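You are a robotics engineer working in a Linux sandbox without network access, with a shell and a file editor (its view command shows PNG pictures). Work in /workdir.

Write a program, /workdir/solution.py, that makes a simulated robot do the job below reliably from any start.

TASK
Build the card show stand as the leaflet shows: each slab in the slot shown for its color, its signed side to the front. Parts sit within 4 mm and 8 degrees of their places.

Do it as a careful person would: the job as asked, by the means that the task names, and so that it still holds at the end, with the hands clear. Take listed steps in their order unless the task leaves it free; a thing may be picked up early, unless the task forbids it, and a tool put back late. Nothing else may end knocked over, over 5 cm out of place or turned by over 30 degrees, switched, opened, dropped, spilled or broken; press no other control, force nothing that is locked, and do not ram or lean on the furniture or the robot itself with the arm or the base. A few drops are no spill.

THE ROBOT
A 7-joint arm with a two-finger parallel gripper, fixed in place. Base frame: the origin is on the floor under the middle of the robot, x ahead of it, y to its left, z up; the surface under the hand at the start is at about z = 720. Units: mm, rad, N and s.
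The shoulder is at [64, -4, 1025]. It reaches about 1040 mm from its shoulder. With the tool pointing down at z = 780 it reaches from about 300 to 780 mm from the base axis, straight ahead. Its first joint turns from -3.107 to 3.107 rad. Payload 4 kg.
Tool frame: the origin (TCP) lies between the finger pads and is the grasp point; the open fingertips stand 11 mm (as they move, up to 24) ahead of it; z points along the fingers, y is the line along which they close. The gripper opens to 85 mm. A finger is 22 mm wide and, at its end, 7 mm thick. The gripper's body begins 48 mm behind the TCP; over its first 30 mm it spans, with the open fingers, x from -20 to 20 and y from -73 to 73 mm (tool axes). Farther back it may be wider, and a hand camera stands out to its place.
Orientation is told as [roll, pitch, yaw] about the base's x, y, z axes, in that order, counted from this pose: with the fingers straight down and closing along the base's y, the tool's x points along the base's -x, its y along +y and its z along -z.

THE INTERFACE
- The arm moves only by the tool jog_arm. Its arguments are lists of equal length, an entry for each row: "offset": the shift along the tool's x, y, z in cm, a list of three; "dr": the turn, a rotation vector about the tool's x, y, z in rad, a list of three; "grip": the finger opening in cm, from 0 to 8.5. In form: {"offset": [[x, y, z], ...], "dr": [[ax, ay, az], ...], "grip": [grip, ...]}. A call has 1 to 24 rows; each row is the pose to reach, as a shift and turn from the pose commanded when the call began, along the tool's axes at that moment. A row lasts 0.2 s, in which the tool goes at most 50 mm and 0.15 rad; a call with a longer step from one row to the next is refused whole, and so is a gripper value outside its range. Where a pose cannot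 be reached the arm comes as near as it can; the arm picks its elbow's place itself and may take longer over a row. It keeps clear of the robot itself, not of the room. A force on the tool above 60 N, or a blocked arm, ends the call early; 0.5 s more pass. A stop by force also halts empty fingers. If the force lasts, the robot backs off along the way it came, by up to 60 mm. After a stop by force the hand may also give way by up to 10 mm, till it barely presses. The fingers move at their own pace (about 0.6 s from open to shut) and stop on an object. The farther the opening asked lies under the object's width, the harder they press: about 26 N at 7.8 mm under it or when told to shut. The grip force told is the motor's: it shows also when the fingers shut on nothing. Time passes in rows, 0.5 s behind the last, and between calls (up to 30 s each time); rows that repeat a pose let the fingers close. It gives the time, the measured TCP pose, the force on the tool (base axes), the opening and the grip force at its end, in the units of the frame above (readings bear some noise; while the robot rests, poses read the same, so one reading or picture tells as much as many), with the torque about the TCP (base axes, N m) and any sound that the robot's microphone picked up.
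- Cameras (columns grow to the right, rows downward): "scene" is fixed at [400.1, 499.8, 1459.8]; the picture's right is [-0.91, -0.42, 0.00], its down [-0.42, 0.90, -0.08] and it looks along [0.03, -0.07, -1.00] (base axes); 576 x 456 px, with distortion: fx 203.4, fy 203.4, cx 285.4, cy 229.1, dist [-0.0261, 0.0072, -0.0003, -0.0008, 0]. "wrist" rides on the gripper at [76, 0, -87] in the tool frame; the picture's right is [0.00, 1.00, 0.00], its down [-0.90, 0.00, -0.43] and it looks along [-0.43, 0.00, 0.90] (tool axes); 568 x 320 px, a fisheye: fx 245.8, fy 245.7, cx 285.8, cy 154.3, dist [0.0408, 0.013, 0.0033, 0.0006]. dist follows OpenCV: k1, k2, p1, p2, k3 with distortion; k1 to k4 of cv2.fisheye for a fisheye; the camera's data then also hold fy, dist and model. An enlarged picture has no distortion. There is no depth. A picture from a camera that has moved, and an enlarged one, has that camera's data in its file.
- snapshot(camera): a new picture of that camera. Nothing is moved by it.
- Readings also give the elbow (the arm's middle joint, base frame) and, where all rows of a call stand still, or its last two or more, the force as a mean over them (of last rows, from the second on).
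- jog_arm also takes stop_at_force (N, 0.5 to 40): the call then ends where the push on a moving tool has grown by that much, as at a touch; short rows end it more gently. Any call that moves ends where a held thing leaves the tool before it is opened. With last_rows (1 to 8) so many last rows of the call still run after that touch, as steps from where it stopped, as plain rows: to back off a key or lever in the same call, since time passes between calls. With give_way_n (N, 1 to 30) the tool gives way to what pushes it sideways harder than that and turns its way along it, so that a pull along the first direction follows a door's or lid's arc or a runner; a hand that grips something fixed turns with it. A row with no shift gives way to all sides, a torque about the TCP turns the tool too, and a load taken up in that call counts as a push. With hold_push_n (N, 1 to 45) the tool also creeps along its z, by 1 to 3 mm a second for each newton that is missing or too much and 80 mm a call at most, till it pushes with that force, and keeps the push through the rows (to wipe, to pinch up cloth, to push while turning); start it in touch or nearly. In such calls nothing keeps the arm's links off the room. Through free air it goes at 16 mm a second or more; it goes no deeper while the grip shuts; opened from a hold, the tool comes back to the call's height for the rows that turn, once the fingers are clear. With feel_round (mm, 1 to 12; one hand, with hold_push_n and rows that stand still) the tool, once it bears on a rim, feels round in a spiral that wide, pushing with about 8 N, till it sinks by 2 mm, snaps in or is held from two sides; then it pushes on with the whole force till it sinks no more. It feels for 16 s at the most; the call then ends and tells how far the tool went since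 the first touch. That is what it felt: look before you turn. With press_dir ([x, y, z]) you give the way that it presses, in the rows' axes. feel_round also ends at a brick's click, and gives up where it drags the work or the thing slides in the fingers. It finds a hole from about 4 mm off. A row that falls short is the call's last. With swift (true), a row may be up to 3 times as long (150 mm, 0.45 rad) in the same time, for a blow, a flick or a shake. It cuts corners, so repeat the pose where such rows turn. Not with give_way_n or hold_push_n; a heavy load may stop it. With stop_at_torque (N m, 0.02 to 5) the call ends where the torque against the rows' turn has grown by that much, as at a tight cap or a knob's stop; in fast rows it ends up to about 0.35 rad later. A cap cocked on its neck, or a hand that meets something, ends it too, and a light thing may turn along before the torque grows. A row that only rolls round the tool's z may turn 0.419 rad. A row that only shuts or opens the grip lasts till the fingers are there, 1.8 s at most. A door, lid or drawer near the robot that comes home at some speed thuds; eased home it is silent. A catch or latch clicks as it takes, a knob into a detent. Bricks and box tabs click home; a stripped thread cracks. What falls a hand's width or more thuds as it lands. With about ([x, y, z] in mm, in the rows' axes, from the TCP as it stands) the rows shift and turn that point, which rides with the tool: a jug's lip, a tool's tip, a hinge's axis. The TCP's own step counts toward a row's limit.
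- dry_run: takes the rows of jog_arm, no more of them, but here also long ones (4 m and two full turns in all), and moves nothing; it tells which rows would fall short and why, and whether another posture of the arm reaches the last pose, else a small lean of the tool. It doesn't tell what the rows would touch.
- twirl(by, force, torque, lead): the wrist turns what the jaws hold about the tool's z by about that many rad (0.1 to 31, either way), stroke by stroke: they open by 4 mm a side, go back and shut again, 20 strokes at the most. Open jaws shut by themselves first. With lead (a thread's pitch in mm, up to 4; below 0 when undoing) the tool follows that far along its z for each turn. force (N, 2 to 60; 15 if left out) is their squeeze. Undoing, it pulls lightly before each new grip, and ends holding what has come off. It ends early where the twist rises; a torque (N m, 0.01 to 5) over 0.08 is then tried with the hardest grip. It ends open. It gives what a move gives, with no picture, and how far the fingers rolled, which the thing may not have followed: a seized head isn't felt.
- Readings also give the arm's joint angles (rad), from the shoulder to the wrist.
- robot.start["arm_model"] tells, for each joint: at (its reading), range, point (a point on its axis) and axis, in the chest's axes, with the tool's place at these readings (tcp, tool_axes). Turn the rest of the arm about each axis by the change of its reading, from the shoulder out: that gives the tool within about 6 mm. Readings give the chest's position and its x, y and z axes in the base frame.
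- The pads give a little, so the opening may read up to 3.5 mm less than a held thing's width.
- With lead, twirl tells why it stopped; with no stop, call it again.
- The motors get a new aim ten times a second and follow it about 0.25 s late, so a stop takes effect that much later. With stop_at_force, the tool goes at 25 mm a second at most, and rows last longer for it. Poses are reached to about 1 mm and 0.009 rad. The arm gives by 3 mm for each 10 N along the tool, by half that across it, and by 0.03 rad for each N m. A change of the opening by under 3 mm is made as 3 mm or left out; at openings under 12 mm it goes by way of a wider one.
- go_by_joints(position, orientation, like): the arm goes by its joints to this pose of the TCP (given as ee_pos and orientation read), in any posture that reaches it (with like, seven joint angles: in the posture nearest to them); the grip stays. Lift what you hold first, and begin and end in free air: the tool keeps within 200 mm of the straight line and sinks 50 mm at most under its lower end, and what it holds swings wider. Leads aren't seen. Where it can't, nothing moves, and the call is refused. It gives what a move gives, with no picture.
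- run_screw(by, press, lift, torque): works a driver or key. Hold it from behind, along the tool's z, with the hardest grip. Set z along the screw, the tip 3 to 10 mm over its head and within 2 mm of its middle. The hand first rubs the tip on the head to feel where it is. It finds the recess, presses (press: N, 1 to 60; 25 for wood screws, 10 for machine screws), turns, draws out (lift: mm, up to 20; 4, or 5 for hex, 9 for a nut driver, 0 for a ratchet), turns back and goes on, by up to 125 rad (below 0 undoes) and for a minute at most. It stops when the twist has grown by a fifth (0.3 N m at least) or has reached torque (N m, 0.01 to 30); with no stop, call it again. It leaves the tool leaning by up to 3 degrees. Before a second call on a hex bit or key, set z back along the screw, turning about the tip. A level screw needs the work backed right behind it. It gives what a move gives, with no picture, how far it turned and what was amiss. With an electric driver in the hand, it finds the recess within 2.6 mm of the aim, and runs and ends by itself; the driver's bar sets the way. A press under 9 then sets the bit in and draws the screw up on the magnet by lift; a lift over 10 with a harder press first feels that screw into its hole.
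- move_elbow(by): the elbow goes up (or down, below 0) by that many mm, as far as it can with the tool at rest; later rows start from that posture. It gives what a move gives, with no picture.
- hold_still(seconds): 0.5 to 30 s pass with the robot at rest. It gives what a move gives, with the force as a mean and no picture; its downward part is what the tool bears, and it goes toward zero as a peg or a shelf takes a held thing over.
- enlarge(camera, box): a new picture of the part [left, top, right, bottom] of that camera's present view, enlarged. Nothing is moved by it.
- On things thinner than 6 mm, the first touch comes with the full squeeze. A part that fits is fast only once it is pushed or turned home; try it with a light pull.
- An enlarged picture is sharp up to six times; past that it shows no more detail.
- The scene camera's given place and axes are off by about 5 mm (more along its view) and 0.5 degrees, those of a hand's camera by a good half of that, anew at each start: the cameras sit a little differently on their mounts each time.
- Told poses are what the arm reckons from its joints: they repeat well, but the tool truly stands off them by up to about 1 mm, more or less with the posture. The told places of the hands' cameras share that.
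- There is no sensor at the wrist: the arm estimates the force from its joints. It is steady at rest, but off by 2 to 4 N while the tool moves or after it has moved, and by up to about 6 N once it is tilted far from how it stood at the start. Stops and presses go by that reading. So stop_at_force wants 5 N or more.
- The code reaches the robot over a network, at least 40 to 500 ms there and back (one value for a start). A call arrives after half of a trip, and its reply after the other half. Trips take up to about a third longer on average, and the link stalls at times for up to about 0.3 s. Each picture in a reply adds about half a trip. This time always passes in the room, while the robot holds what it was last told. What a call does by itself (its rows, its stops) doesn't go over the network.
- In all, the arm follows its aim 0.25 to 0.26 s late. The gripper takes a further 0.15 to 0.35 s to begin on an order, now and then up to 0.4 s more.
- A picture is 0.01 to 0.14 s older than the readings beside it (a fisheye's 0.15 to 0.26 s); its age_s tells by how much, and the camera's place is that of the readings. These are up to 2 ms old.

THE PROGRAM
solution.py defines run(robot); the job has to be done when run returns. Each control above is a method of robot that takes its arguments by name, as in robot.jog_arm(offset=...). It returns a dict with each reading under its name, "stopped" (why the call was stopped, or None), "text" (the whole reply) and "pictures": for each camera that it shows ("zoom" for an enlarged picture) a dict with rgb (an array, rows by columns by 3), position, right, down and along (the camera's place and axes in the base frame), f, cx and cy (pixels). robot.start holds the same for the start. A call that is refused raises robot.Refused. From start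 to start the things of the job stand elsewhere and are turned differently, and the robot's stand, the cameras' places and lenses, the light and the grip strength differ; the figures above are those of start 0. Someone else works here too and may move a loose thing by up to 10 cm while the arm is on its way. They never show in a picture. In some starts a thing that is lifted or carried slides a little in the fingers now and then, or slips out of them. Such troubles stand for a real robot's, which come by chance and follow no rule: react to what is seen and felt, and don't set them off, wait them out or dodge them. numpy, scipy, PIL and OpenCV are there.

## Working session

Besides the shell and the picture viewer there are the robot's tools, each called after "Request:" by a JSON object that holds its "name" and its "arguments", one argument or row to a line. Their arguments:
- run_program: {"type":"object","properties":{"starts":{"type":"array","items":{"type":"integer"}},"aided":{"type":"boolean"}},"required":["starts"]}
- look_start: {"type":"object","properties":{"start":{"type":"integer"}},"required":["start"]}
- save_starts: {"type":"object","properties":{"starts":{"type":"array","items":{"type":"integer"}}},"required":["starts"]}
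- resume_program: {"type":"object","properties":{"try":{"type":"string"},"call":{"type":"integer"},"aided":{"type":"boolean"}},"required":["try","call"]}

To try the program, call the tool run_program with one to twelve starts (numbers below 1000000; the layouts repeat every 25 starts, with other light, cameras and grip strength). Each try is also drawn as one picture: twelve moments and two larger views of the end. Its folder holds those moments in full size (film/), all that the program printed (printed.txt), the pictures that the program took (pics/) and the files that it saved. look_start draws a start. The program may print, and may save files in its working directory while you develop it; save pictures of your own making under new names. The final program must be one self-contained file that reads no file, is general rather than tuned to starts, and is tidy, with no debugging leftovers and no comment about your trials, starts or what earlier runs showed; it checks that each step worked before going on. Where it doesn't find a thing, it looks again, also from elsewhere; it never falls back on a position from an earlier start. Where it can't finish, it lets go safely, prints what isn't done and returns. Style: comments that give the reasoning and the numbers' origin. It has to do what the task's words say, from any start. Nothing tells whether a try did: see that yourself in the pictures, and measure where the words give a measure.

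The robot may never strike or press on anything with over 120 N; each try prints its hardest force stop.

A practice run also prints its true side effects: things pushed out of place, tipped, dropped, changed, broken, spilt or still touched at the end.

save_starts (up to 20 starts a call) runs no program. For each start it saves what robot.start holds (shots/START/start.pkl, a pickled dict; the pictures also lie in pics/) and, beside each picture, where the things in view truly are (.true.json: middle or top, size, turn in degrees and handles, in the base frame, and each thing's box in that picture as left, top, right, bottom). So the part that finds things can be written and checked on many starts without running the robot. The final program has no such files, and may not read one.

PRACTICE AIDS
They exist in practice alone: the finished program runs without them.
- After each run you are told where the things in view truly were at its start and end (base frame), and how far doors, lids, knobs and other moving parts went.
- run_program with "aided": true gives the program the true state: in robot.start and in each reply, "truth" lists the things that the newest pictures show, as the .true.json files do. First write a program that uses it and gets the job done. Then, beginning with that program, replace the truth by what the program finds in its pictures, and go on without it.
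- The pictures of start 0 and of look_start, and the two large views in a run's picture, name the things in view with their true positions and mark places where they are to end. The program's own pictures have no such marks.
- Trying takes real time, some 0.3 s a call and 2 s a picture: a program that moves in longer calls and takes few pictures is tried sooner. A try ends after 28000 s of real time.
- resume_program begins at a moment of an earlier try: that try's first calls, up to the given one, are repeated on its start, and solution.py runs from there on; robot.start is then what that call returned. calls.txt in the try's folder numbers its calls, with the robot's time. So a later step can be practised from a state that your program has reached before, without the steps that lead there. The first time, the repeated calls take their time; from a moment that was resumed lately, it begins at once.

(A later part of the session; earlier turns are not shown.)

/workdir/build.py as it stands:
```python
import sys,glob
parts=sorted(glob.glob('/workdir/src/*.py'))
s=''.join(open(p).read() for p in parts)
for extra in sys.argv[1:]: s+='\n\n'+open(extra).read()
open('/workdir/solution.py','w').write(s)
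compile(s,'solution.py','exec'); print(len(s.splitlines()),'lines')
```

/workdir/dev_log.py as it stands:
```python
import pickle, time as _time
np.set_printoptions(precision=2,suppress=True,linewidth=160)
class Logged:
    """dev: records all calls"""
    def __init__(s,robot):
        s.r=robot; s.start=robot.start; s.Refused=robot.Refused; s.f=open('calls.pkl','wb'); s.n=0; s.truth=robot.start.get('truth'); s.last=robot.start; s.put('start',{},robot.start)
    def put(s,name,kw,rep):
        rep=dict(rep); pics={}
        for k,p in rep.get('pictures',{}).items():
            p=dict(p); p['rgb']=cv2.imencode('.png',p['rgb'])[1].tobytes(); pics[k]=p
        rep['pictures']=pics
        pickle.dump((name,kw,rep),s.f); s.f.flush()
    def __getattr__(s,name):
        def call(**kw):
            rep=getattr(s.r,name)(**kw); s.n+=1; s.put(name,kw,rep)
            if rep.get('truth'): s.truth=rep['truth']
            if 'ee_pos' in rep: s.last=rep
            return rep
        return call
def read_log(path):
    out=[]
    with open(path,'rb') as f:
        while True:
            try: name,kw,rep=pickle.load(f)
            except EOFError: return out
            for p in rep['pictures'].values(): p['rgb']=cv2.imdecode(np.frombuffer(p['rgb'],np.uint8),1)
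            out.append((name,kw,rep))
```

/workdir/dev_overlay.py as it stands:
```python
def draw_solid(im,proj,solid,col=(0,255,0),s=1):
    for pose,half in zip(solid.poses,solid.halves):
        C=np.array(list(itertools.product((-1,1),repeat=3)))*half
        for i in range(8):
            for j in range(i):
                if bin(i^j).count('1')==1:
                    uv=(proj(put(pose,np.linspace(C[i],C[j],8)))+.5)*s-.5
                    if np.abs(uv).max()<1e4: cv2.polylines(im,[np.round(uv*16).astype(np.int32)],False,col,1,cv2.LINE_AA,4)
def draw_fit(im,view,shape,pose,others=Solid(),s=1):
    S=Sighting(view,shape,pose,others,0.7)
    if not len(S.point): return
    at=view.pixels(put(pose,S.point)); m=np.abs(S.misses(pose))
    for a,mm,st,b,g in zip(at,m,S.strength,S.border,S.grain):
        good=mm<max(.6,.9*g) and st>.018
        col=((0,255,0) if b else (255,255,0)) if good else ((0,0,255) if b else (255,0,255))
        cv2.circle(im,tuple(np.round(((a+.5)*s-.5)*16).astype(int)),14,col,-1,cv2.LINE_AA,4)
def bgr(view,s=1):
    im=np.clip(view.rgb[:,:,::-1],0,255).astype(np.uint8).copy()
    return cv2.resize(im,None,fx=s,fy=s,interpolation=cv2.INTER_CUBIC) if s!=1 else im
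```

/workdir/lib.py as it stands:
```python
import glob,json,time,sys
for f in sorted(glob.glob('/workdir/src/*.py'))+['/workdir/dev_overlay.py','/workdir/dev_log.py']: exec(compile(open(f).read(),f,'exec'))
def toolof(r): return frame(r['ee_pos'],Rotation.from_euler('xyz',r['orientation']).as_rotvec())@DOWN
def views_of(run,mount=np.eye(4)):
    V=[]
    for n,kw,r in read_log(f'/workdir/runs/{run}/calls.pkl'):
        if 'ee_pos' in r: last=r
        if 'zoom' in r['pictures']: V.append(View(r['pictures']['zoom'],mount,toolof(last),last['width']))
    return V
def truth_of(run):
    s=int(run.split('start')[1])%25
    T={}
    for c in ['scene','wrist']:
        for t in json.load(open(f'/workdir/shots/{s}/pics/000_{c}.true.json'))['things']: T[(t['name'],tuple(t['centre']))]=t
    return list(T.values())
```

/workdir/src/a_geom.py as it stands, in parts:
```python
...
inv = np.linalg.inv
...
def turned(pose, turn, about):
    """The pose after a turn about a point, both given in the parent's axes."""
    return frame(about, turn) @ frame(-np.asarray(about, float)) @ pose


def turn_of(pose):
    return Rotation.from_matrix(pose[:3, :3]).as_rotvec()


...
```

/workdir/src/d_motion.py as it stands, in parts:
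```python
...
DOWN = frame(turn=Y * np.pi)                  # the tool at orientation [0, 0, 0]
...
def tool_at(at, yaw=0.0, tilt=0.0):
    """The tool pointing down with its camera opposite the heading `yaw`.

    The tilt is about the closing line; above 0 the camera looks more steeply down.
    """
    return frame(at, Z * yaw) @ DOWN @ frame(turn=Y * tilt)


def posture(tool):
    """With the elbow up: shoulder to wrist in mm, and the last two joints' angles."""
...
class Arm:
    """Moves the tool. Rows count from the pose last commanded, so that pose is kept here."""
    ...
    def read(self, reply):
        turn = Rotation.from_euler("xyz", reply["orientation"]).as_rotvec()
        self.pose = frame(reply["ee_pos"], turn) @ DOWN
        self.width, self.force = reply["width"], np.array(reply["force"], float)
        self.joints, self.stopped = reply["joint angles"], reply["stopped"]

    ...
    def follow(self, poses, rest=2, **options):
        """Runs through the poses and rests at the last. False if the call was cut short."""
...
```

Request:
{"name": "run_program", "arguments": {
  "starts": [51,52,54,55,56,57,59,61],
  "aided": true
}}

```text
start 51: the program ran to its end; ended at 1351 s after 579 calls; force stops 0; side effects: none; picture: runs/019_start51/film.png
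truly, at the start (base frame, mm): display base middle [390.0, 351.0, 732.0], turned 118.0 degrees; short post middle [199.0, 616.0, 766.0], turned -44.0 degrees; short post middle [155.0, 657.0, 766.0], turned -44.0 degrees; slotted rail middle [85.0, 540.0, 751.0], turned -44.0 degrees; tall post middle [242.0, 574.0, 799.0], turned -44.0 degrees; tall post middle [112.0, 699.0, 799.0], turned -44.0 degrees; slotted rail middle [132.0, 590.0, 751.0], turned -44.0 degrees; autograph slab middle [591.0, 55.0, 794.0], turned -43.0 degrees; autograph slab middle [559.0, 173.0, 794.0], turned 137.0 degrees; autograph slab middle [546.0, 7.0, 794.0], turned 137.0 degrees; autograph slab middle [635.0, 102.0, 794.0], turned -43.0 degrees; autograph slab middle [471.0, 78.0, 794.0], turned -43.0 degrees; autograph slab middle [515.0, 126.0, 794.0], turned -43.0 degrees; foam block middle [131.0, 589.0, 730.0], turned -44.0 degrees
truly, at the end (base frame, mm): display base middle [390.0, 351.0, 732.0], turned 119.0 degrees; short post middle [341.0, 442.0, 770.0], turned 119.0 degrees; short post middle [439.0, 261.0, 770.0], turned 29.0 degrees; slotted rail middle [339.0, 323.0, 870.0], turned -61.0 degrees; tall post middle [389.0, 233.0, 803.0], turned 28.0 degrees; tall post middle [290.0, 414.0, 803.0], turned -152.0 degrees; slotted rail middle [390.0, 351.0, 805.0], turned 119.0 degrees; autograph slab middle [462.0, 340.0, 797.0], turned 119.0 degrees; autograph slab middle [562.0, 176.0, 794.0], turned 137.0 degrees; autograph slab middle [410.0, 313.0, 869.0], turned 119.0 degrees; autograph slab middle [368.0, 390.0, 869.0], turned 119.0 degrees; autograph slab middle [361.0, 284.0, 934.0], turned 119.0 degrees; autograph slab middle [318.0, 362.0, 934.0],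 turned 118.0 degrees; card show stand leaflet middle [697.0, 515.0, 853.0], turned -42.0 degrees; sorting block middle [553.0, 90.0, 734.0], turned -43.0 degrees
  226 #100 DROP right tall post [290. 414. 829.]
  227 #101 TROUBLE in deliver injected drop poa:1.00 w 0.0 F [0.5, -0.5, -0.5] 
Trying again: injected drop.
  692 #328 TROUBLE in pick the purple slab has shifted spu:1.00 w 26.9 F [0.2, -3.7, -0.8] 
Trying again: the purple slab has shifted.
  834 #397 DROP green slab [498. 189. 902.]
  836 #398 TROUBLE in deliver injected drop sgr:1.00 w 0.0 F [0.0, -3.1, 0.7] 
Trying again: injected drop.
  898 #415 TROUBLE in find_fallen a move was cut short (out of reach) sgr:1.00 bwa:0.95 tpa:1.00 poa:1.00 rwa:0.99 sor:0.93 spu:0.90 sbl:1.00 sre:1.00 sye:0.65 w 85.3 F [-3.0, -0.9, 0.6] 
Trying again: a move was cut short (out of reach).
  954 #433 TROUBLE in read_labels a move was cut short (out of reach) sgr:0.21 sye:0.73 w 85.3 F [-2.0, -2.5, -0.4] 
Trying again: a move was cut short (out of reach).
 1013 #449 TROUBLE in find_fallen a move was cut short (out of reach) sgr:0.98 sye:0.78 bwa:0.95 tpa:1.00 poa:1.00 rwa:0.99 sor:0.93 spu:1.00 sbl:1.00 sre:1.00 w 85.3 F [-3.0, -0.7, 0.5] 
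Trying again: a move was cut short (out of reach).
Not done: yellow slab
 1350 #579 done, real 1861 s, cpu 416 s

start 52: the program ran to its end; ended at 1106 s after 567 calls; force stops 0; side effects: none; picture: runs/019_start52/film.png
truly, at the start (base frame, mm): display base middle [431.0, 270.0, 732.0], turned 141.0 degrees; short post middle [318.0, 532.0, 766.0], turned -41.0 degrees; short post middle [273.0, 572.0, 766.0], turned -41.0 degrees; slotted rail middle [208.0, 452.0, 751.0], turned -41.0 degrees; tall post middle [363.0, 492.0, 799.0], turned -41.0 degrees; tall post middle [228.0, 611.0, 799.0], turned -41.0 degrees; slotted rail middle [253.0, 503.0, 751.0], turned -41.0 degrees; autograph slab middle [739.0, 6.0, 794.0], turned -41.0 degrees; autograph slab middle [703.0, 124.0, 794.0], turned 139.0 degrees; autograph slab middle [696.0, -43.0, 794.0], turned 139.0 degrees; autograph slab middle [782.0, 55.0, 794.0], turned -41.0 degrees; autograph slab middle [618.0, 26.0, 794.0], turned -41.0 degrees; autograph slab middle [661.0, 75.0, 794.0], turned -41.0 degrees; sorting block middle [700.0, 41.0, 734.0], turned -41.0 degrees
truly, at the end (base frame, mm): display base middle [431.0, 270.0, 732.0], turned 141.0 degrees; short post middle [511.0, 205.0, 770.0], turned -129.0 degrees; short post middle [351.0, 335.0, 770.0], turned -39.0 degrees; slotted rail middle [394.0, 225.0, 870.0], turned -39.0 degrees; tall post middle [474.0, 160.0, 803.0], turned 51.0 degrees; tall post middle [315.0, 291.0, 803.0], turned 51.0 degrees; slotted rail middle [431.0, 270.0, 805.0], turned -39.0 degrees; autograph slab middle [502.0, 286.0, 797.0], turned 141.0 degrees; autograph slab middle [434.0, 342.0, 797.0], turned 141.0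 degrees; autograph slab middle [465.0, 242.0, 869.0], turned 141.0 degrees; autograph slab middle [397.0, 298.0, 869.0], turned 141.0 degrees; autograph slab middle [429.0, 197.0, 934.0], turned 141.0 degrees; autograph slab middle [360.0, 253.0, 934.0], turned 141.0 degrees
  324 #182 DROP middle rail [398. 341. 911.]
  325 #183 TROUBLE in deliver injected drop rwa:0.99 w 0.0 F [-0.2, 0.8, 0.1] 
Trying again: injected drop.
  841 #444 DROP yellow slab [432. 342. 889.]
  842 #445 TROUBLE in deliver injected drop sye:1.00 w 0.0 F [-0.8, -2.1, -0.2] 
Trying again: injected drop.
The stand is built.
 1106 #567 done, real 1579 s, cpu 316 s

start 54: the program ran to its end; ended at 986 s after 496 calls; force stops 0; side effects: none; picture: runs/019_start54/film.png
truly, at the start (base frame, mm): display base middle [515.0, 371.0, 732.0], turned 78.0 degrees; short post middle [347.0, 655.0, 766.0], turned -40.0 degrees; short post middle [301.0, 693.0, 766.0], turned -40.0 degrees; slotted rail middle [239.0, 572.0, 751.0], turned -40.0 degrees; tall post middle [393.0, 616.0, 799.0], turned -40.0 degrees; tall post middle [255.0, 731.0, 799.0], turned -40.0 degrees; slotted rail middle [282.0, 624.0, 751.0], turned -40.0 degrees; autograph slab middle [779.0, 87.0, 794.0], turned -41.0 degrees; autograph slab middle [743.0, 205.0, 794.0], turned 139.0 degrees; autograph slab middle [736.0, 38.0, 794.0], turned 139.0 degrees; autograph slab middle [821.0, 136.0, 794.0], turned -41.0 degrees; autograph slab middle [658.0, 107.0, 794.0], turned -41.0 degrees; autograph slab middle [700.0, 156.0, 794.0], turned -41.0 degrees
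truly, at the end (base frame, mm): display base middle [515.0, 371.0, 732.0], turned 78.0 degrees; short post middle [494.0, 270.0, 770.0], turned -12.0 degrees; short post middle [536.0, 471.0, 770.0], turned 78.0 degrees; slotted rail middle [459.0, 383.0, 870.0], turned -102.0 degrees; tall post middle [437.0, 282.0, 803.0], turned -12.0 degrees; tall post middle [480.0, 484.0, 803.0], turned 168.0 degrees; slotted rail middle [515.0, 370.0, 805.0], turned 78.0 degrees; autograph slab middle [562.0, 315.0, 797.0], turned 78.0 degrees; autograph slab middle [581.0, 402.0, 797.0], turned 78.0 degrees; autograph slab middle [511.0, 326.0, 869.0], turned 78.0 degrees; autograph slab middle [519.0, 415.0, 869.0], turned 78.0 degrees; autograph slab middle [449.0, 340.0, 934.0], turned 78.0 degrees; autograph slab middle [468.0, 427.0, 934.0], turned 78.0 degrees; card show stand leaflet middle [831.0, 553.0, 853.0], turned -57.0 degrees
  158 #76 DROP right tall post [470. 504. 843.]
  159 #77 TROUBLE in deliver injected drop poa:0.95 w 0.0 F [-2.2, 1.5, 0.2] 
Trying again: injected drop.
  748 #402 DROP blue slab [525. 413. 975.]
  750 #403 TROUBLE in deliver injected drop sbl:1.00 w 0.0 F [-1.1, 0.6, 0.6] 
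Trying again: injected drop.
Not done: blue slab
  986 #496 done, real 1378 s, cpu 251 s

start 55: the program ran to its end; ended at 1382 s after 618 calls; force stops 0; side effects: none; picture: runs/019_start55/film.png
truly, at the start (base frame, mm): display base middle [455.0, 338.0, 732.0], turned 163.0 degrees; short post middle [279.0, 594.0, 766.0], turned -43.0 degrees; short post middle [236.0, 635.0, 766.0], turned -43.0 degrees; slotted rail middle [167.0, 517.0, 751.0], turned -43.0 degrees; tall post middle [323.0, 553.0, 799.0], turned -43.0 degrees; tall post middle [192.0, 676.0, 799.0], turned -43.0 degrees; slotted rail middle [213.0, 567.0, 751.0], turned -43.0 degrees; autograph slab middle [687.0, 45.0, 794.0], turned -42.0 degrees; autograph slab middle [653.0, 163.0, 794.0], turned 138.0 degrees; autograph slab middle [644.0, -4.0, 794.0], turned 138.0 degrees; autograph slab middle [731.0, 93.0, 794.0], turned -42.0 degrees; autograph slab middle [566.0, 66.0, 794.0], turned -42.0 degrees; autograph slab middle [610.0, 114.0, 794.0], turned -42.0 degrees; sorting block middle [648.0, 80.0, 734.0], turned -42.0 degrees
truly, at the end (base frame, mm): display base middle [455.0, 338.0, 732.0], turned 163.0 degrees; short post middle [554.0, 308.0, 770.0], turned 73.0 degrees; short post middle [357.0, 369.0, 770.0], turned 163.0 degrees; slotted rail middle [439.0, 283.0, 870.0], turned -17.0 degrees; tall post middle [340.0, 313.0, 803.0], turned 73.0 degrees; slotted rail middle [455.0, 338.0, 805.0], turned 163.0 degrees; autograph slab middle [514.0, 380.0, 797.0], turned 163.0 degrees; autograph slab middle [429.0, 406.0, 797.0], turned 163.0 degrees; autograph slab middle [498.0, 325.0, 869.0], turned 163.0 degrees; autograph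 slab middle [413.0, 351.0, 869.0], turned 163.0 degrees; autograph slab middle [480.0, 270.0, 934.0], turned 163.0 degrees; autograph slab middle [397.0, 295.0, 934.0], turned 163.0 degrees
  246 #119 DROP top rail [181. 513. 901.]
  248 #120 TROUBLE in deliver injected drop rwa:1.00 w 0.0 F [3.4, 2.2, 0.5] 
Trying again: injected drop.
  328 #155 TROUBLE in pick the part slipped out of the fingers rwa:0.99 w 0.0 F [1.6, 0.8, -0.2] stopped in row 7: the held thing left th
Trying again: the part slipped out of the fingers.
  763 #370 DROP green slab [ 581.  208. 1035.]
  765 #371 TROUBLE in deliver injected drop sgr:1.00 w 0.0 F [1.3, 0.3, -0.2] 
Trying again: injected drop.
The stand is built.
 1381 #618 done, real 1766 s, cpu 277 s

start 56: the program ran to its end; ended at 1029 s after 531 calls; force stops 0; side effects: none; picture: runs/019_start56/film.png
truly, at the start (base frame, mm): display base middle [442.0, 325.0, 732.0], turned 138.0 degrees; short post middle [304.0, 631.0, 766.0], turned -32.0 degrees; short post middle [253.0, 662.0, 766.0], turned -32.0 degrees; slotted rail middle [208.0, 534.0, 751.0], turned -32.0 degrees; tall post middle [355.0, 599.0, 799.0], turned -32.0 degrees; tall post middle [202.0, 694.0, 799.0], turned -32.0 degrees; slotted rail middle [244.0, 591.0, 751.0], turned -32.0 degrees; autograph slab middle [688.0, 76.0, 794.0], turned -68.0 degrees; autograph slab middle [708.0, 197.0, 794.0], turned 112.0 degrees; autograph slab middle [628.0, 51.0, 794.0], turned 112.0 degrees; autograph slab middle [748.0, 101.0, 794.0], turned -68.0 degrees; autograph slab middle [588.0, 147.0, 794.0], turned -68.0 degrees; autograph slab middle [648.0, 172.0, 794.0], turned -68.0 degrees; sorting block middle [668.0, 124.0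, 734.0], turned -68.0 degrees
truly, at the end (base frame, mm): display base middle [442.0, 326.0, 732.0], turned 138.0 degrees; short post middle [519.0, 257.0, 770.0], turned -132.0 degrees; short post middle [365.0, 394.0, 770.0], turned 138.0 degrees; slotted rail middle [403.0, 282.0, 870.0], turned -42.0 degrees; tall post middle [480.0, 214.0, 803.0], turned 48.0 degrees; tall post middle [326.0, 350.0, 803.0], turned 48.0 degrees; slotted rail middle [441.0, 326.0, 805.0], turned -41.0 degrees; autograph slab middle [513.0, 339.0, 797.0], turned 138.0 degrees; autograph slab middle [448.0, 398.0, 797.0], turned 138.0 degrees; autograph slab middle [474.0, 296.0, 869.0], turned 139.0 degrees; autograph slab middle [408.0, 356.0, 869.0], turned 139.0 degrees; autograph slab middle [436.0, 252.0, 934.0], turned 138.0 degrees; autograph slab middle [370.0, 312.0, 934.0], turned 138.0 degrees
   89 #29 TROUBLE in pick a move was cut short (out of reach) sor:0.84 spu:1.00 sgr:0.78 sbl:1.00 sre:0.90 sye:0.83 w 40.3 F [0.5, 1.3, 0.6] 
Trying again: a move was cut short (out of reach).
   93 #33 TROUBLE in survey a move was cut short (out of reach) sor:0.84 spu:1.00 sgr:0.78 sbl:1.00 sre:0.90 sye:0.83 w 85.1 F [1.5, 1.8, -1.1] 
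Trying again: a move was cut short (out of reach).
   96 #36 TROUBLE in survey a move was cut short (out of reach) sor:0.84 spu:1.00 sgr:0.78 sbl:1.00 sre:0.90 sye:0.83 w 85.1 F [0.5, 1.7, -0.4] 
Trying again: a move was cut short (out of reach).
  100 #39 TROUBLE in survey a move was cut short (out of reach) sor:0.84 spu:1.00 sgr:0.78 sbl:1.00 sre:0.90 sye:0.83 w 85.1 F [1.2, 1.8, -0.3] 
Trying again: a move was cut short (out of reach).
  103 #42 TROUBLE in survey a move was cut short (out of reach) sor:0.84 spu:1.00 sgr:0.78 sbl:1.00 sre:0.90 sye:0.83 w 85.1 F [0.3, 0.3, 0.9] 
Trying again: a move was cut short (out of reach).
  107 #45 TROUBLE in survey a move was cut short (out of reach) sor:0.84 spu:1.00 sgr:0.78 sbl:1.00 sre:0.90 sye:0.83 w 85.1 F [0.8, 1.4, 0.6] 
Trying again: a move was cut short (out of reach).
  110 #48 TROUBLE in survey a move was cut short (out of reach) sor:0.84 spu:1.00 sgr:0.78 sbl:1.00 sre:0.90 sye:0.83 w 85.1 F [1.6, 2.0, -0.4] 
Trying again: a move was cut short (out of reach).
  339 #202 DROP right short post [348. 475. 799.]
  341 #203 TROUBLE in deliver injected drop poa:0.99 w 0.0 F [0.1, 1.6, -0.3] 
Trying again: injected drop.
  567 #308 DROP orange slab [542. 189. 921.]
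  568 #309 TROUBLE in deliver injected drop sor:1.00 w 0.0 F [2.9, 2.1, 0.8] 
Trying again: injected drop.
The stand is built.
 1029 #531 done, real 1439 s, cpu 277 s

start 57: the program ran to its end; ended at 1212 s after 610 calls; force stops 0; side effects: none; picture: runs/019_start57/film.png
truly, at the start (base frame, mm): display base middle [556.0, 391.0, 732.0], turned -34.0 degrees; short post middle [362.0, 630.0, 766.0], turned -40.0 degrees; short post middle [316.0, 669.0, 766.0], turned -40.0 degrees; slotted rail middle [253.0, 548.0, 751.0], turned -40.0 degrees; tall post middle [407.0, 591.0, 799.0], turned -40.0 degrees; tall post middle [270.0, 707.0, 799.0], turned -40.0 degrees; slotted rail middle [297.0, 600.0, 751.0], turned -40.0 degrees; autograph slab middle [745.0, 119.0, 794.0], turned -39.0 degrees; autograph slab middle [704.0, 235.0, 794.0], turned 141.0 degrees; autograph slab middle [704.0, 69.0, 794.0], turned 141.0 degrees; autograph slab middle [785.0, 170.0, 794.0], turned -39.0 degrees; autograph slab middle [623.0, 134.0, 794.0], turned -39.0 degrees; autograph slab middle [664.0, 184.0, 794.0], turned -39.0 degrees; sorting block middle [704.0, 152.0, 734.0], turned -39.0 degrees
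truly, at the end (base frame, mm): display base middle [556.0, 391.0, 732.0], turned -34.0 degrees; short post middle [471.0, 448.0, 770.0], turned -34.0 degrees; short post middle [641.0, 333.0, 770.0], turned 146.0 degrees; slotted rail middle [589.0, 439.0, 870.0], turned -34.0 degrees; tall post middle [503.0, 497.0, 803.0], turned -34.0 degrees; tall post middle [673.0, 382.0, 803.0], turned -34.0 degrees; slotted rail middle [556.0, 391.0, 805.0], turned 146.0 degrees; autograph slab middle [487.0, 368.0, 797.0], turned -34.0 degrees; autograph slab middle [561.0, 318.0, 797.0], turned -34.0 degrees; autograph slab middle [520.0, 416.0, 869.0], turned -34.0 degrees; autograph slab middle [882.0, 162.0, 738.0], turned -149.0 degrees; autograph slab middle [552.0, 464.0, 934.0], turned -34.0 degrees; autograph slab middle [625.0, 415.0, 934.0], turned -34.0 degrees; sorting block middle [704.0, 152.0, 734.0], turned -39.0 degrees
ut of reach) poa:1.00 w 50.1 F [-1.2, -1.1, -1.7] 
Trying again: a move was cut short (out of reach).
  493 #245 TROUBLE in recover a move was cut short (out of reach) poa:1.00 w 50.1 F [0.0, -0.4, -0.1] 
Trying again: a move was cut short (out of reach).
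  497 #248 TROUBLE in recover a move was cut short (out of reach) poa:1.00 w 50.1 F [-0.2, -1.4, -0.5] 
Trying again: a move was cut short (out of reach).
  500 #251 TROUBLE in survey a move was cut short (out of reach) poa:1.00 w 84.8 F [-0.2, -0.5, -0.7] 
Trying again: a move was cut short (out of reach).
  504 #254 TROUBLE in survey a move was cut short (out of reach) poa:1.00 w 84.8 F [0.5, -0.4, 0.1] 
Trying again: a move was cut short (out of reach).
  508 #257 TROUBLE in survey a move was cut short (out of reach) poa:1.00 w 84.8 F [0.8, -0.8, -0.6] 
Trying again: a move was cut short (out of reach).
  512 #260 TROUBLE in survey a move was cut short (out of reach) poa:1.00 w 84.8 F [-0.6, 0.8, -2.5] 
Trying again: a move was cut short (out of reach).
  515 #263 TROUBLE in survey a move was cut short (out of reach) poa:1.00 w 84.8 F [-0.1, -0.4, -0.1] 
Trying again: a move was cut short (out of reach).
  519 #266 TROUBLE in survey a move was cut short (out of reach) poa:1.00 w 84.8 F [-0.6, -1.3, -0.3] 
Trying again: a move was cut short (out of reach).
  811 #421 DROP blue slab [785. 170. 962.]
  812 #422 TROUBLE in deliver injected drop sbl:1.00 w 0.0 F [0.9, -1.1, -0.9] 
Trying again: injected drop.
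  880 #445 TROUBLE in pick no grasp on the blue slab serves  w 85.1 F [-1.6, -0.8, 1.4] 
Trying again: no grasp on the blue slab serves.
  921 #460 TROUBLE in pick no grasp on the blue slab serves  w 85.1 F [1.1, -1.4, -0.6] 
Trying again: no grasp on the blue slab serves.
  949 #474 TROUBLE in pick no grasp on the blue slab serves  w 85.1 F [-1.1, 0.6, -0.3] 
Trying again: no grasp on the blue slab serves.
  978 #488 TROUBLE in pick no grasp on the blue slab serves  w 85.1 F [0.3, -1.2, -0.5] 
Trying again: no grasp on the blue slab serves.
 1005 #502 TROUBLE in pick no grasp on the blue slab serves  w 85.1 F [0.0, -0.3, -0.1] 
Trying again: no grasp on the blue slab serves.
 1032 #516 TROUBLE in pick no grasp on the blue slab serves  w 85.1 F [1.3, -1.1, 0.3] 
Trying again: no grasp on the blue slab serves.
 1056 #530 TROUBLE in pick no grasp on the blue slab serves  w 85.1 F [-0.4, 0.8, 0.6] 
Trying again: no grasp on the blue slab serves.
Not done: blue slab
 1212 #610 done, real 1643 s, cpu 314 s

start 59: the program ran to its end; ended at 919 s after 455 calls; force stops 0; side effects: none; picture: runs/019_start59/film.png
truly, at the start (base frame, mm): display base middle [439.0, 334.0, 732.0], turned -61.0 degrees; short post middle [278.0, 600.0, 766.0], turned -49.0 degrees; short post middle [239.0, 646.0, 766.0], turned -49.0 degrees; slotted rail middle [158.0, 537.0, 751.0], turned -49.0 degrees; tall post middle [317.0, 555.0, 799.0], turned -49.0 degrees; tall post middle [200.0, 691.0, 799.0], turned -49.0 degrees; slotted rail middle [209.0, 581.0, 751.0], turned -49.0 degrees; autograph slab middle [666.0, 11.0, 794.0], turned -65.0 degrees; autograph slab middle [682.0, 133.0, 794.0], turned 115.0 degrees; autograph slab middle [607.0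, -16.0, 794.0], turned 115.0 degrees; autograph slab middle [725.0, 39.0, 794.0], turned -65.0 degrees; autograph slab middle [564.0, 79.0, 794.0], turned -65.0 degrees; autograph slab middle [623.0, 106.0, 794.0], turned -65.0 degrees; foam block middle [209.0, 580.0, 730.0], turned -49.0 degrees
truly, at the end (base frame, mm): display base middle [439.0, 334.0, 732.0], turned -61.0 degrees; short post middle [389.0, 423.0, 770.0], turned -149.0 degrees; short post middle [421.0, 430.0, 758.0], turned 48.0 degrees; slotted rail middle [489.0, 362.0, 870.0], turned 119.0 degrees; tall post middle [439.0, 452.0, 803.0], turned -151.0 degrees; tall post middle [540.0, 272.0, 803.0], turned -151.0 degrees; slotted rail middle [209.0, 581.0, 751.0], turned -49.0 degrees; autograph slab middle [366.0, 344.0, 797.0], turned -60.0 degrees; autograph slab middle [410.0, 267.0, 797.0], turned -60.0 degrees; autograph slab middle [607.0, -16.0, 794.0], turned 115.0 degrees; autograph slab middle [725.0, 39.0, 794.0], turned -65.0 degrees; autograph slab middle [468.0, 401.0, 934.0], turned -61.0 degrees; autograph slab middle [515.0, 326.0, 934.0], turned -61.0 degrees
   96 #29 TROUBLE in pick a move was cut short (out of reach) sor:0.86 spu:1.00 sgr:0.82 sbl:0.98 sre:1.00 sye:0.87 w 40.3 F [0.4, -0.8, -1.0] 
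Trying again: a move was cut short (out of reach).
  102 #32 TROUBLE in survey a move was cut short (out of reach) sor:0.86 spu:1.00 sgr:0.82 sbl:0.98 sre:1.00 sye:0.87 w 84.8 F [1.1, -0.7, -2.6] 
Trying again: a move was cut short (out of reach).
  106 #35 TROUBLE in survey a move was cut short (out of reach) sor:0.86 spu:1.00 sgr:0.82 sbl:0.98 sre:1.00 sye:0.87 w 84.8 F [0.3, 0.0, -0.8] 
Trying again: a move was cut short (out of reach).
  110 #38 TROUBLE in survey a move was cut short (out of reach) sor:0.86 spu:1.00 sgr:0.82 sbl:0.98 sre:1.00 sye:0.87 w 84.8 F [0.1, 0.7, -1.1] 
Trying again: a move was cut short (out of reach).
  114 #41 TROUBLE in survey a move was cut short (out of reach) sor:0.86 spu:1.00 sgr:0.82 sbl:0.98 sre:1.00 sye:0.87 w 84.8 F [-0.5, -1.2, -0.6] 
Trying again: a move was cut short (out of reach).
  410 #204 DROP right short post [422. 445. 918.]
  412 #205 TROUBLE in deliver injected drop poa:1.00 w 0.0 F [-0.8, 0.9, -1.4] 
Trying again: injected drop.
  492 #230 TROUBLE in pick the right short post is hemmed in  w 85.1 F [0.5, -2.0, -0.1] 
Trying again: the right short post is hemmed in.
  536 #244 TROUBLE in pick the right short post is hemmed in  w 85.1 F [0.7, -1.2, -2.2] 
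Trying again: the right short post is hemmed in.
  562 #258 TROUBLE in pick the right short post is hemmed in  w 85.1 F [0.7, -1.0, -0.9] 
Trying again: the right short post is hemmed in.
  588 #272 TROUBLE in pick the right short post is hemmed in  w 85.1 F [-0.7, -1.0, -0.2] 
Trying again: the right short post is hemmed in.
  613 #286 TROUBLE in pick the right short post is hemmed in  w 85.1 F [1.3, 0.9, -2.2] 
Trying again: the right short post is hemmed in.
  638 #300 TROUBLE in pick the right short post is hemmed in  w 85.1 F [-0.3, -0.8, -1.8] 
Trying again: the right short post is hemmed in.
  665 #314 TROUBLE in pick the right short post is hemmed in  w 85.1 F [0.1, -0.4, -1.3] 
Trying again: the right short post is hemmed in.
Not done: right short post, middle rail, green slab, blue slab
  918 #455 done, real 1207 s, cpu 178 s

start 61: the program ran to its end; ended at 1062 s after 523 calls; force stops 0; side effects: none; picture: runs/019_start61/film.png
truly, at the start (base frame, mm): display base middle [424.0, 350.0, 732.0], turned -99.0 degrees; short post middle [280.0, 588.0, 766.0], turned -48.0 degrees; short post middle [240.0, 633.0, 766.0], turned -48.0 degrees; slotted rail middle [161.0, 522.0, 751.0], turned -48.0 degrees; tall post middle [320.0, 544.0, 799.0], turned -48.0 degrees; tall post middle [200.0, 678.0, 799.0], turned -48.0 degrees; slotted rail middle [212.0, 567.0, 751.0], turned -48.0 degrees; autograph slab middle [624.0, 52.0, 794.0], turned -46.0 degrees; autograph slab middle [598.0, 172.0, 794.0], turned 134.0 degrees; autograph slab middle [577.0, 7.0, 794.0], turned 134.0 degrees; autograph slab middle [671.0, 97.0, 794.0], turned -46.0 degrees; autograph slab middle [505.0, 82.0, 794.0], turned -46.0 degrees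; autograph slab middle [552.0, 127.0, 794.0], turned -46.0 degrees; foam block middle [211.0, 567.0, 730.0], turned -48.0 degrees; sorting block middle [588.0, 90.0, 734.0], turned -46.0 degrees
truly, at the end (base frame, mm): display base middle [424.0, 350.0, 732.0], turned -99.0 degrees; short post middle [440.0, 451.0, 770.0], turned 171.0 degrees; short post middle [408.0, 248.0, 770.0], turned 171.0 degrees; slotted rail middle [481.0, 341.0, 870.0], turned 81.0 degrees; tall post middle [497.0, 443.0, 803.0], turned 171.0 degrees; tall post middle [465.0, 239.0, 803.0], turned -99.0 degrees; slotted rail middle [424.0, 350.0, 805.0], turned -99.0 degrees; autograph slab middle [373.0, 402.0, 797.0], turned -99.0 degrees; autograph slab middle [360.0, 315.0, 797.0], turned -99.0 degrees; autograph slab middle [431.0, 393.0, 869.0], turned -99.0 degrees; autograph slab middle [417.0, 306.0, 869.0], turned -99.0 degrees; autograph slab middle [488.0, 384.0, 934.0], turned -99.0 degrees; autograph slab middle [474.0, 297.0, 934.0], turned -99.0 degrees
  150 #71 DROP right tall post [461. 294. 845.]
  152 #72 TROUBLE in deliver injected drop poa:1.00 w 0.0 F [-1.3, 1.3, -0.3] 
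Trying again: injected drop.
  775 #407 DROP red slab [373. 402. 770.]
  776 #408 TROUBLE in deliver the part slipped out of the fingers sre:1.00 w 0.0 F [-2.1, 1.3, 1.9] stopped in row 1: the held thing left th
Trying again: the part slipped out of the fingers.
The stand is built.
 1062 #523 done, real 1527 s, cpu 281 s
```

```bash
cd /workdir; cat > t30.py <<'E'
exec(open('/workdir/lib.py').read())
run=sys.argv[1]; L=read_log(f'runs/{run}/calls.pkl')
for k in map(int,sys.argv[2:]):
    n,kw,r=L[k]
    if 'ee_pos' not in r: print(k,n); continue
    print(k,n,len(kw.get('offset',[])),'pos',r['ee_pos'],'j',np.array(r['joint angles']),'elb',r['elbow'],'q',np.array(posture(toolof(r))),[l[:200] for l in r['text'].split('\n') if 'short' in l or 'reach' in l or 'limit' in l])
E
for s in 56 59 57 51; do grep -h "cut short " runs/019_start$s/trace.txt | grep -v TROUBLE | head -3 | cut -c1-200; done; python3 t30.py 019_start56 24 25 26 27 28 29 33 36 48 51 52; python3 t30.py 019_start59 26 27 28 29 32
```

```text
   89 #29   cut short  F [0.5 1.3 0.6] w 40.3 [108.5  46.2 -78.8] [ 177   12 1037] ['out of reach, approached as far as the arm can: row 3 (row 3: joint 7 at its end (1 is at the shoulder); short by 8
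   91 #31   cut short  F [ 0.8  1.1 -0.8] w 40.3 [ 4.2  4.8 34.9] [3 1 9] ['out of reach, approached as far as the arm can: row 1 (row 1: joint 7 at its end (1 is at the shoulder); short by 4.0 mm and
   93 #33   cut short  F [ 1.5  1.8 -1.1] w 85.1 [-235.4  -29.9   39.2] [  216  -333 -1770] ['out of reach, approached as far as the arm can: row 1 (row 1: joint 7 at its end (1 is at the shoulder); s
   96 #29   cut short  F [ 0.4 -0.8 -1. ] w 40.3 [ 83.3   1.8 -79.6] [109  -5 632] ['out of reach, approached as far as the arm can: row 4 (row 4: joint 6, 7 at its end (1 is at the shoulder); short b
  100 #31   cut short  F [-1.1 -0.4 -0.9] w 40.3 [ 1.8  4.9 24.6] [1 1 9] ['out of reach, approached as far as the arm can: row 3 (row 3: joint 6, 7 at its end (1 is at the shoulder); short by 9.0 mm 
  102 #32   cut short  F [ 1.1 -0.7 -2.6] w 84.8 [-181.6  -52.7   33.3] [  225  -274 -1912] ['out of reach, approached as far as the arm can: row 2 (row 2: joint 6, 7 at its end (1 is at the shoulder)
  265 #144   cut short stopped in row 6: the force on the tool changed by as much a F [-0.4 -1.   1.1] w 19.9 [  3.5   0.6 -10.8] [ 0 -2  5] []
  479 #233   cut short  F [-1.3 -0.9  0.2] w 50.1 [  43.4  -11.6 -106.5] [105 -59 803] ['out of reach, approached as far as the arm can: row 4 (row 4: joint 7 at its end (1 is at the shoulder); short 
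  482 #235   cut short  F [-0.8 -1.5 -0.7] w 50.1 [ 3.7  1.4 29.9] [0 0 2] ['out of reach, approached as far as the arm can: row 2 (row 2: joint 7 at its end (1 is at the shoulder); short by 7.0 mm an
  474 #212   cut short stopped in row 5: the force on the tool changed by as much a F [ 1.5 -1.6 -0.4] w 20.1 [ -2.4   0.  -12.3] [-2  0 -3] []
  898 #415   cut short  F [-3.  -0.9  0.6] w 85.3 [  26.1   14.2 -150.5] [  165  -237 -1088] ['out of reach, approached as far as the arm can: row 11 (row 11: joint 6 at its end (1 is at the shoulder)
  954 #433   cut short  F [-2.  -2.5 -0.4] w 85.3 [ 46.4   0.8 -11.7] [  -6 -116   -2] ['out of reach, approached as far as the arm can: row 2 (row 2: joint 4 at its end (1 is at the shoulder); short 
24 enlarge
25 jog_arm 20 pos [464.1, 95.6, 980.5] j [-0.67  0.07 -0.73  2.5   0.78 -0.31 -0.5 ] elb [73.9, -20.0, 1445.1] q [246.79   0.35   2.57] []
26 enlarge
27 jog_arm 15 pos [488.4, 268.0, 985.1] j [-0.01  0.33 -0.81  1.96  0.82  0.56  0.97] elb [191.0, -7.9, 1425.0] q [412.98   0.42   1.42] []
28 jog_arm 15 pos [438.5, 467.4, 987.1] j [ 0.44  0.86 -1.16  1.21  0.97  1.41  2.85] elb [350.0, 126.0, 1302.0] q [601.63   1.11  -2.93] []
29 jog_arm 15 pos [422.5, 500.6, 987.0] j [ 0.54  1.24 -1.83  1.06  1.56  1.89  3.06] elb [405.9, 191.0, 1169.1] q [632.14   1.23  -2.62] ['out of reach, approached as far as the arm can: row 3 (row 3: joint 7 at its end (1 is at the shoulder); short by 8.0 mm and 0.07 rad)']
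33 jog_arm 11 pos [423.3, 497.5, 999.5] j [ 0.54  1.23 -1.86  1.04  1.57  1.92  3.06] elb [405.1, 191.1, 1173.1] q [635.99   1.27  -2.63] ['out of reach, approached as far as the arm can: row 1 (row 1: joint 7 at its end (1 is at the shoulder); short by 10.0 mm and 0.0 rad)']
36 jog_arm 11 pos [424.1, 495.9, 1006.8] j [ 0.54  1.21 -1.85  1.02  1.56  1.93  3.06] elb [403.0, 190.9, 1178.0] q [638.39   1.28  -2.63] ['out of reach, approached as far as the arm can: row 1 (row 1: joint 7 at its end (1 is at the shoulder); short by 10.0 mm and 0.0 rad)']
48 jog_arm 18 pos [414.2, 488.5, 1075.0] j [ 0.59  1.14 -1.97  0.93  1.62  2.05  3.06] elb [383.0, 200.1, 1206.0] q [655.22   1.42  -2.67] ['out of reach, approached as far as the arm can: row 1 (row 1: joint 6, 7 at its end (1 is at the shoulder); short by 9.0 mm and 0.0 rad)']
51 jog_arm 18 pos [216.7, 583.9, 1084.7] j [ 0.96  0.99 -1.37  0.54  0.89  1.91  1.27] elb [268.8, 278.9, 1261.0] q [706.27   1.79   1.63] []
52 enlarge
26 enlarge
27 jog_arm 15 pos [474.5, 215.8, 984.6] j [-0.53  0.62 -1.54  2.04  1.2   0.89  0.76] elb [261.9, -131.9, 1370.0] q [386.42   0.4    1.75] []
28 jog_arm 15 pos [405.5, 441.9, 987.6] j [ 0.35  0.99 -1.5   1.33  1.16  1.59  2.68] elb [391.0, 107.0, 1261.9] q [576.84   1.1   -2.93] []
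29 jog_arm 15 pos [371.0, 491.1, 987.9] j [ 0.59  1.31 -2.01  1.14  1.62  2.05  3.06] elb [405.1, 212.2, 1138.1] q [615.61   1.25  -2.53] ['out of reach, approached as far as the arm can: row 4 (row 4: joint 6, 7 at its end (1 is at the shoulder); short by 9.0 mm and 0.07 rad)']
32 jog_arm 11 pos [367.6, 488.8, 1015.9] j [ 0.59  1.25 -1.99  1.11  1.57  2.05  3.06] elb [398.0, 208.0, 1163.9] q [621.46   1.31  -2.54] ['out of reach, approached as far as the arm can: row 2 (row 2: joint 6, 7 at its end (1 is at the shoulder); short by 28.0 mm and 0.0 rad)']
```

```bash
cd /workdir && python3 t30.py 019_start51 412 413 414 415 430 431 432 433; python3 t30.py 019_start57 229 230 231 232 233; cat > dev_x.py <<'E'
def run(robot):
    arm=Arm(robot); print([j['range'] for j in robot.start['arm_model']['joints']] if 'joints' in robot.start['arm_model'] else robot.start['arm_model'])
    def dry(poses):
        steps=inv(arm.aim)@np.array(poses)
        r=robot.dry_run(offset=(steps[:,:3,3]/10).tolist(),dr=[turn_of(s).tolist() for s in steps],grip=[8.5]*len(steps)); print({k:v for k,v in r.items() if k!='pictures'})
    dry([turned(arm.aim,Z*a,arm.aim[:3,3]) for a in np.arange(1,10)*0.5])
    dry([turned(arm.aim,Z*a,arm.aim[:3,3]) for a in -np.arange(1,10)*0.5])
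    arm.follow([turned(arm.aim,Z*a,arm.aim[:3,3]) for a in np.arange(1,20)*0.14]); print(arm.joints,posture(arm.pose))
    arm.follow([turned(arm.aim,Z*a,arm.aim[:3,3]) for a in np.arange(1,15)*0.14]); print(arm.joints,posture(arm.pose))
    r=robot.move_elbow(by=200); print(r['text'])
    arm.read(r); print(arm.joints,posture(arm.pose))
    goal=tool_at((500,0,1080),1.0,0.3)
    r=robot.go_by_joints(position=goal[:3,3].tolist(),orientation=Rotation.from_matrix((goal@inv(DOWN))[:3,:3]).as_euler('xyz').tolist(),like=[0,0.3,0,1.4,0,1.2,0]); print(r['text'])
    arm.read(r); print(arm.joints,posture(arm.pose),inv(goal)@arm.pose)
E
python3 build.py dev_x.py
```

```text
412 jog_arm 8 pos [217.0, 584.7, 1084.9] j [ 1.02  0.87 -0.79  0.54  0.4   1.82  1.42] elb [232.9, 268.9, 1298.0] q [707.13   1.8    1.63] []
413 enlarge
414 jog_arm 14 pos [339.8, 503.2, 1085.0] j [ 1.04  0.88 -0.44  0.42  0.48  2.02  0.05] elb [228.0, 275.9, 1293.9] q [717.81   1.99   0.14] []
415 jog_arm 14 pos [416.3, 423.5, 1086.3] j [ 1.25  0.93  0.76  0.48 -0.09  2.05 -0.8 ] elb [171.7, 320.0, 1274.1] q [715.82   2.08  -1.  ] ['out of reach, approached as far as the arm can: row 11 (row 11: joint 6 at its end (1 is at the shoulder); short by 6.0 mm and 0.07 rad)']
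430 enlarge
431 jog_arm 16 pos [446.6, 92.6, 980.8] j [-0.04  0.1   0.27  2.44 -1.49  0.73  2.29] elb [103.0, -8.0, 1443.0] q [274.64   0.69   2.28] []
432 enlarge
433 jog_arm 6 pos [436.3, 83.9, 980.1] j [-0.76  0.2  -0.36  2.54 -1.68  0.8   2.65] elb [114.9, -60.9, 1438.0] q [238.9    0.88   2.65] ['out of reach, approached as far as the arm can: row 2 (row 2: joint 4 at its end (1 is at the shoulder); short by 11.0 mm and 0.122 rad)']
229 enlarge
230 jog_arm 18 pos [568.2, 404.6, 936.7] j [ 0.09  0.67 -0.64  1.84  0.07 -0.04 -0.87] elb [319.1, 15.9, 1356.1] q [449.28   0.35   0.79] []
231 jog_arm 17 pos [471.7, 498.5, 940.7] j [ 0.38  0.73 -0.82  1.54  0.85  0.66  0.48] elb [319.9, 94.9, 1341.9] q [529.17   0.5    1.21] []
232 jog_arm 17 pos [360.2, 571.0, 943.2] j [ 0.66  1.03 -1.2   1.06  1.03  1.41  2.69] elb [347.0, 212.0, 1247.9] q [630.66   1.12  -3.07] []
233 jog_arm 17 pos [337.3, 580.4, 942.2] j [ 0.76  1.39 -2.    0.97  1.75  1.94  3.05] elb [368.1, 275.0, 1107.1] q [647.29   1.23  -2.65] ['out of reach, approached as far as the arm can: row 4 (row 4: joint 7 at its end (1 is at the shoulder); short by 6.0 mm and 0.087 rad)']
2213 lines
```

Request:
{"name": "run_program", "arguments": {
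  "starts": [0],
  "aided": true
}}

```text
start 0: the program ran to its end; ended at 22 s after 7 calls; force stops 0; side effects: none; picture: runs/020_start0/film.png
truly, at the start (base frame, mm): display base middle [441.0, 252.0, 732.0], turned -41.0 degrees; short post middle [263.0, 536.0, 766.0], turned -52.0 degrees; short post middle [226.0, 583.0, 766.0], turned -52.0 degrees; slotted rail middle [139.0, 478.0, 751.0], turned -52.0 degrees; tall post middle [299.0, 488.0, 799.0], turned -52.0 degrees; tall post middle [189.0, 631.0, 799.0], turned -52.0 degrees; slotted rail middle [193.0, 520.0, 751.0], turned -52.0 degrees; autograph slab middle [635.0, -11.0, 794.0], turned -56.0 degrees; autograph slab middle [631.0, 111.0, 794.0], turned 124.0 degrees; autograph slab middle [581.0, -47.0, 794.0], turned 124.0 degrees; autograph slab middle [689.0, 25.0, 794.0], turned -56.0 degrees; autograph slab middle [523.0, 39.0, 794.0], turned -56.0 degrees; autograph slab middle [577.0, 75.0, 794.0], turned -56.0 degrees; foam block middle [192.0, 519.0, 730.0], turned -52.0 degrees
truly, at the end (base frame, mm): display base middle [441.0, 252.0, 732.0], turned -41.0 degrees; short post middle [263.0, 536.0, 766.0], turned -52.0 degrees; short post middle [226.0, 583.0, 766.0], turned -52.0 degrees; slotted rail middle [139.0, 478.0, 751.0], turned -52.0 degrees; tall post middle [299.0, 488.0, 799.0], turned -52.0 degrees; tall post middle [189.0, 631.0, 799.0], turned -52.0 degrees; slotted rail middle [193.0, 520.0, 751.0], turned -52.0 degrees; autograph slab middle [635.0, -11.0, 794.0], turned -56.0 degrees; autograph slab middle [631.0, 111.0, 794.0], turned 124.0 degrees; autograph slab middle [581.0, -47.0, 794.0], turned 124.0 degrees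; autograph slab middle [689.0, 25.0, 794.0], turned -56.0 degrees; autograph slab middle [523.0, 39.0, 794.0], turned -56.0 degrees; autograph slab middle [577.0, 75.0, 794.0], turned -56.0 degrees; sorting block middle [606.0, 32.0, 734.0], turned -56.0 degrees
11.0, 794.0], 'size': [80.0, 6.0, 136.0], 'yaw': -56.0, 'tilt': 0, 'foot_top_z': [726.0, 862.0]}, {'name': 'autograph slab', 'centre': [631.0, 111.0, 794.0], 'size': [80.0, 6.0, 136.0], 'yaw': 124.0, 'tilt': 0, 'foot_top_z': [726.0, 862.0]}, {'name': 'autograph slab', 'centre': [581.0, -47.0, 794.0], 'size': [80.0, 6.0, 136.0], 'yaw': 124.0, 'tilt': 0, 'foot_top_z': [726.0, 862.0]}, {'name': 'autograph slab', 'centre': [689.0, 25.0, 794.0], 'size': [80.0, 6.0, 136.0], 'yaw': -56.0, 'tilt': 0, 'foot_top_z': [726.0, 862.0]}, {'name': 'autograph slab', 'centre': [523.0, 39.0, 794.0], 'size': [80.0, 6.0, 136.0], 'yaw': -56.0, 'tilt': 0, 'foot_top_z': [726.0, 862.0]}, {'name': 'autograph slab', 'centre': [577.0, 75.0, 794.0], 'size': [80.0, 6.0, 136.0], 'yaw': -56.0, 'tilt': 0, 'foot_top_z': [726.0, 862.0]}, {'name': 'foam block', 'centre': [192.0, 519.0, 730.0], 'size': [256.0, 190.0, 20.0], 'yaw': -52.0, 'tilt': 0, 'foot_top_z': [720.0, 740.0]}]}
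[0.162, 1.147, -2.107, 1.581, 1.082, 2.049, 3.06] (np.float64(516.030900237573), np.float64(1.304337381343845), np.float64(-2.085099396422029))
[0.161, 1.147, -2.11, 1.585, 1.08, 2.047, 3.065] (np.float64(515.3416916280505), np.float64(1.3029936040787429), np.float64(-2.074158226751731))
time: 7.0
ee_pos: [324.0, 298.4, 1043.5]
orientation: [0.0, -0.003, 1.911]
force: [1.3, -0.4, 0.2]
torque: [0.1, 0.21, -0.17]
width: 85.2
grasp_force: 0.1
joint angles: [0.161, 1.147, -2.11, 1.585, 1.08, 2.047, 3.067]
elbow: [439.0, 46.1, 1203.1]
out of reach, approached as far as the arm can: row 1
chest position: [-0.0, 0.0, 1024.9]
chest axes: [[1.0, 0.0, 0.0], [0.0, 1.0, 0.0], [0.0, 0.0, 1.0]]
[0.161, 1.147, -2.11, 1.585, 1.08, 2.047, 3.067] (np.float64(515.3994124523274), np.float64(1.3030469301252792), np.float64(-2.0743253572274876))
time: 21.7
ee_pos: [500.3, 0.4, 1079.6]
orientation: [-0.002, 0.302, 1.003]
force: [1.0, 0.5, -0.5]
torque: [-0.2, 0.13, -0.09]
width: 85.2
grasp_force: 0.0
joint angles: [0.798, 0.679, 1.307, 1.241, -0.354, 1.723, -1.735]
elbow: [255.1, 185.0, 1348.8]
chest position: [-0.0, 0.0, 1024.9]
chest axes: [[1.0, 0.0, 0.0], [0.0, 1.0, 0.0], [0.0, 0.0, 1.0]]
[0.798, 0.679, 1.307, 1.241, -0.354, 1.723, -1.735] (np.float64(606.3570460528013), np.float64(1.676095800835371), np.float64(-2.2955928638154406)) [[ 0.9999939   0.00287     0.00199298 -0.59461441]
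 [-0.00286423  0.99999172 -0.00289228 -0.03632037]
 [-0.00200127  0.00288655  0.99999383  0.23476485]
 [ 0.          0.          0.          1.        ]]
```

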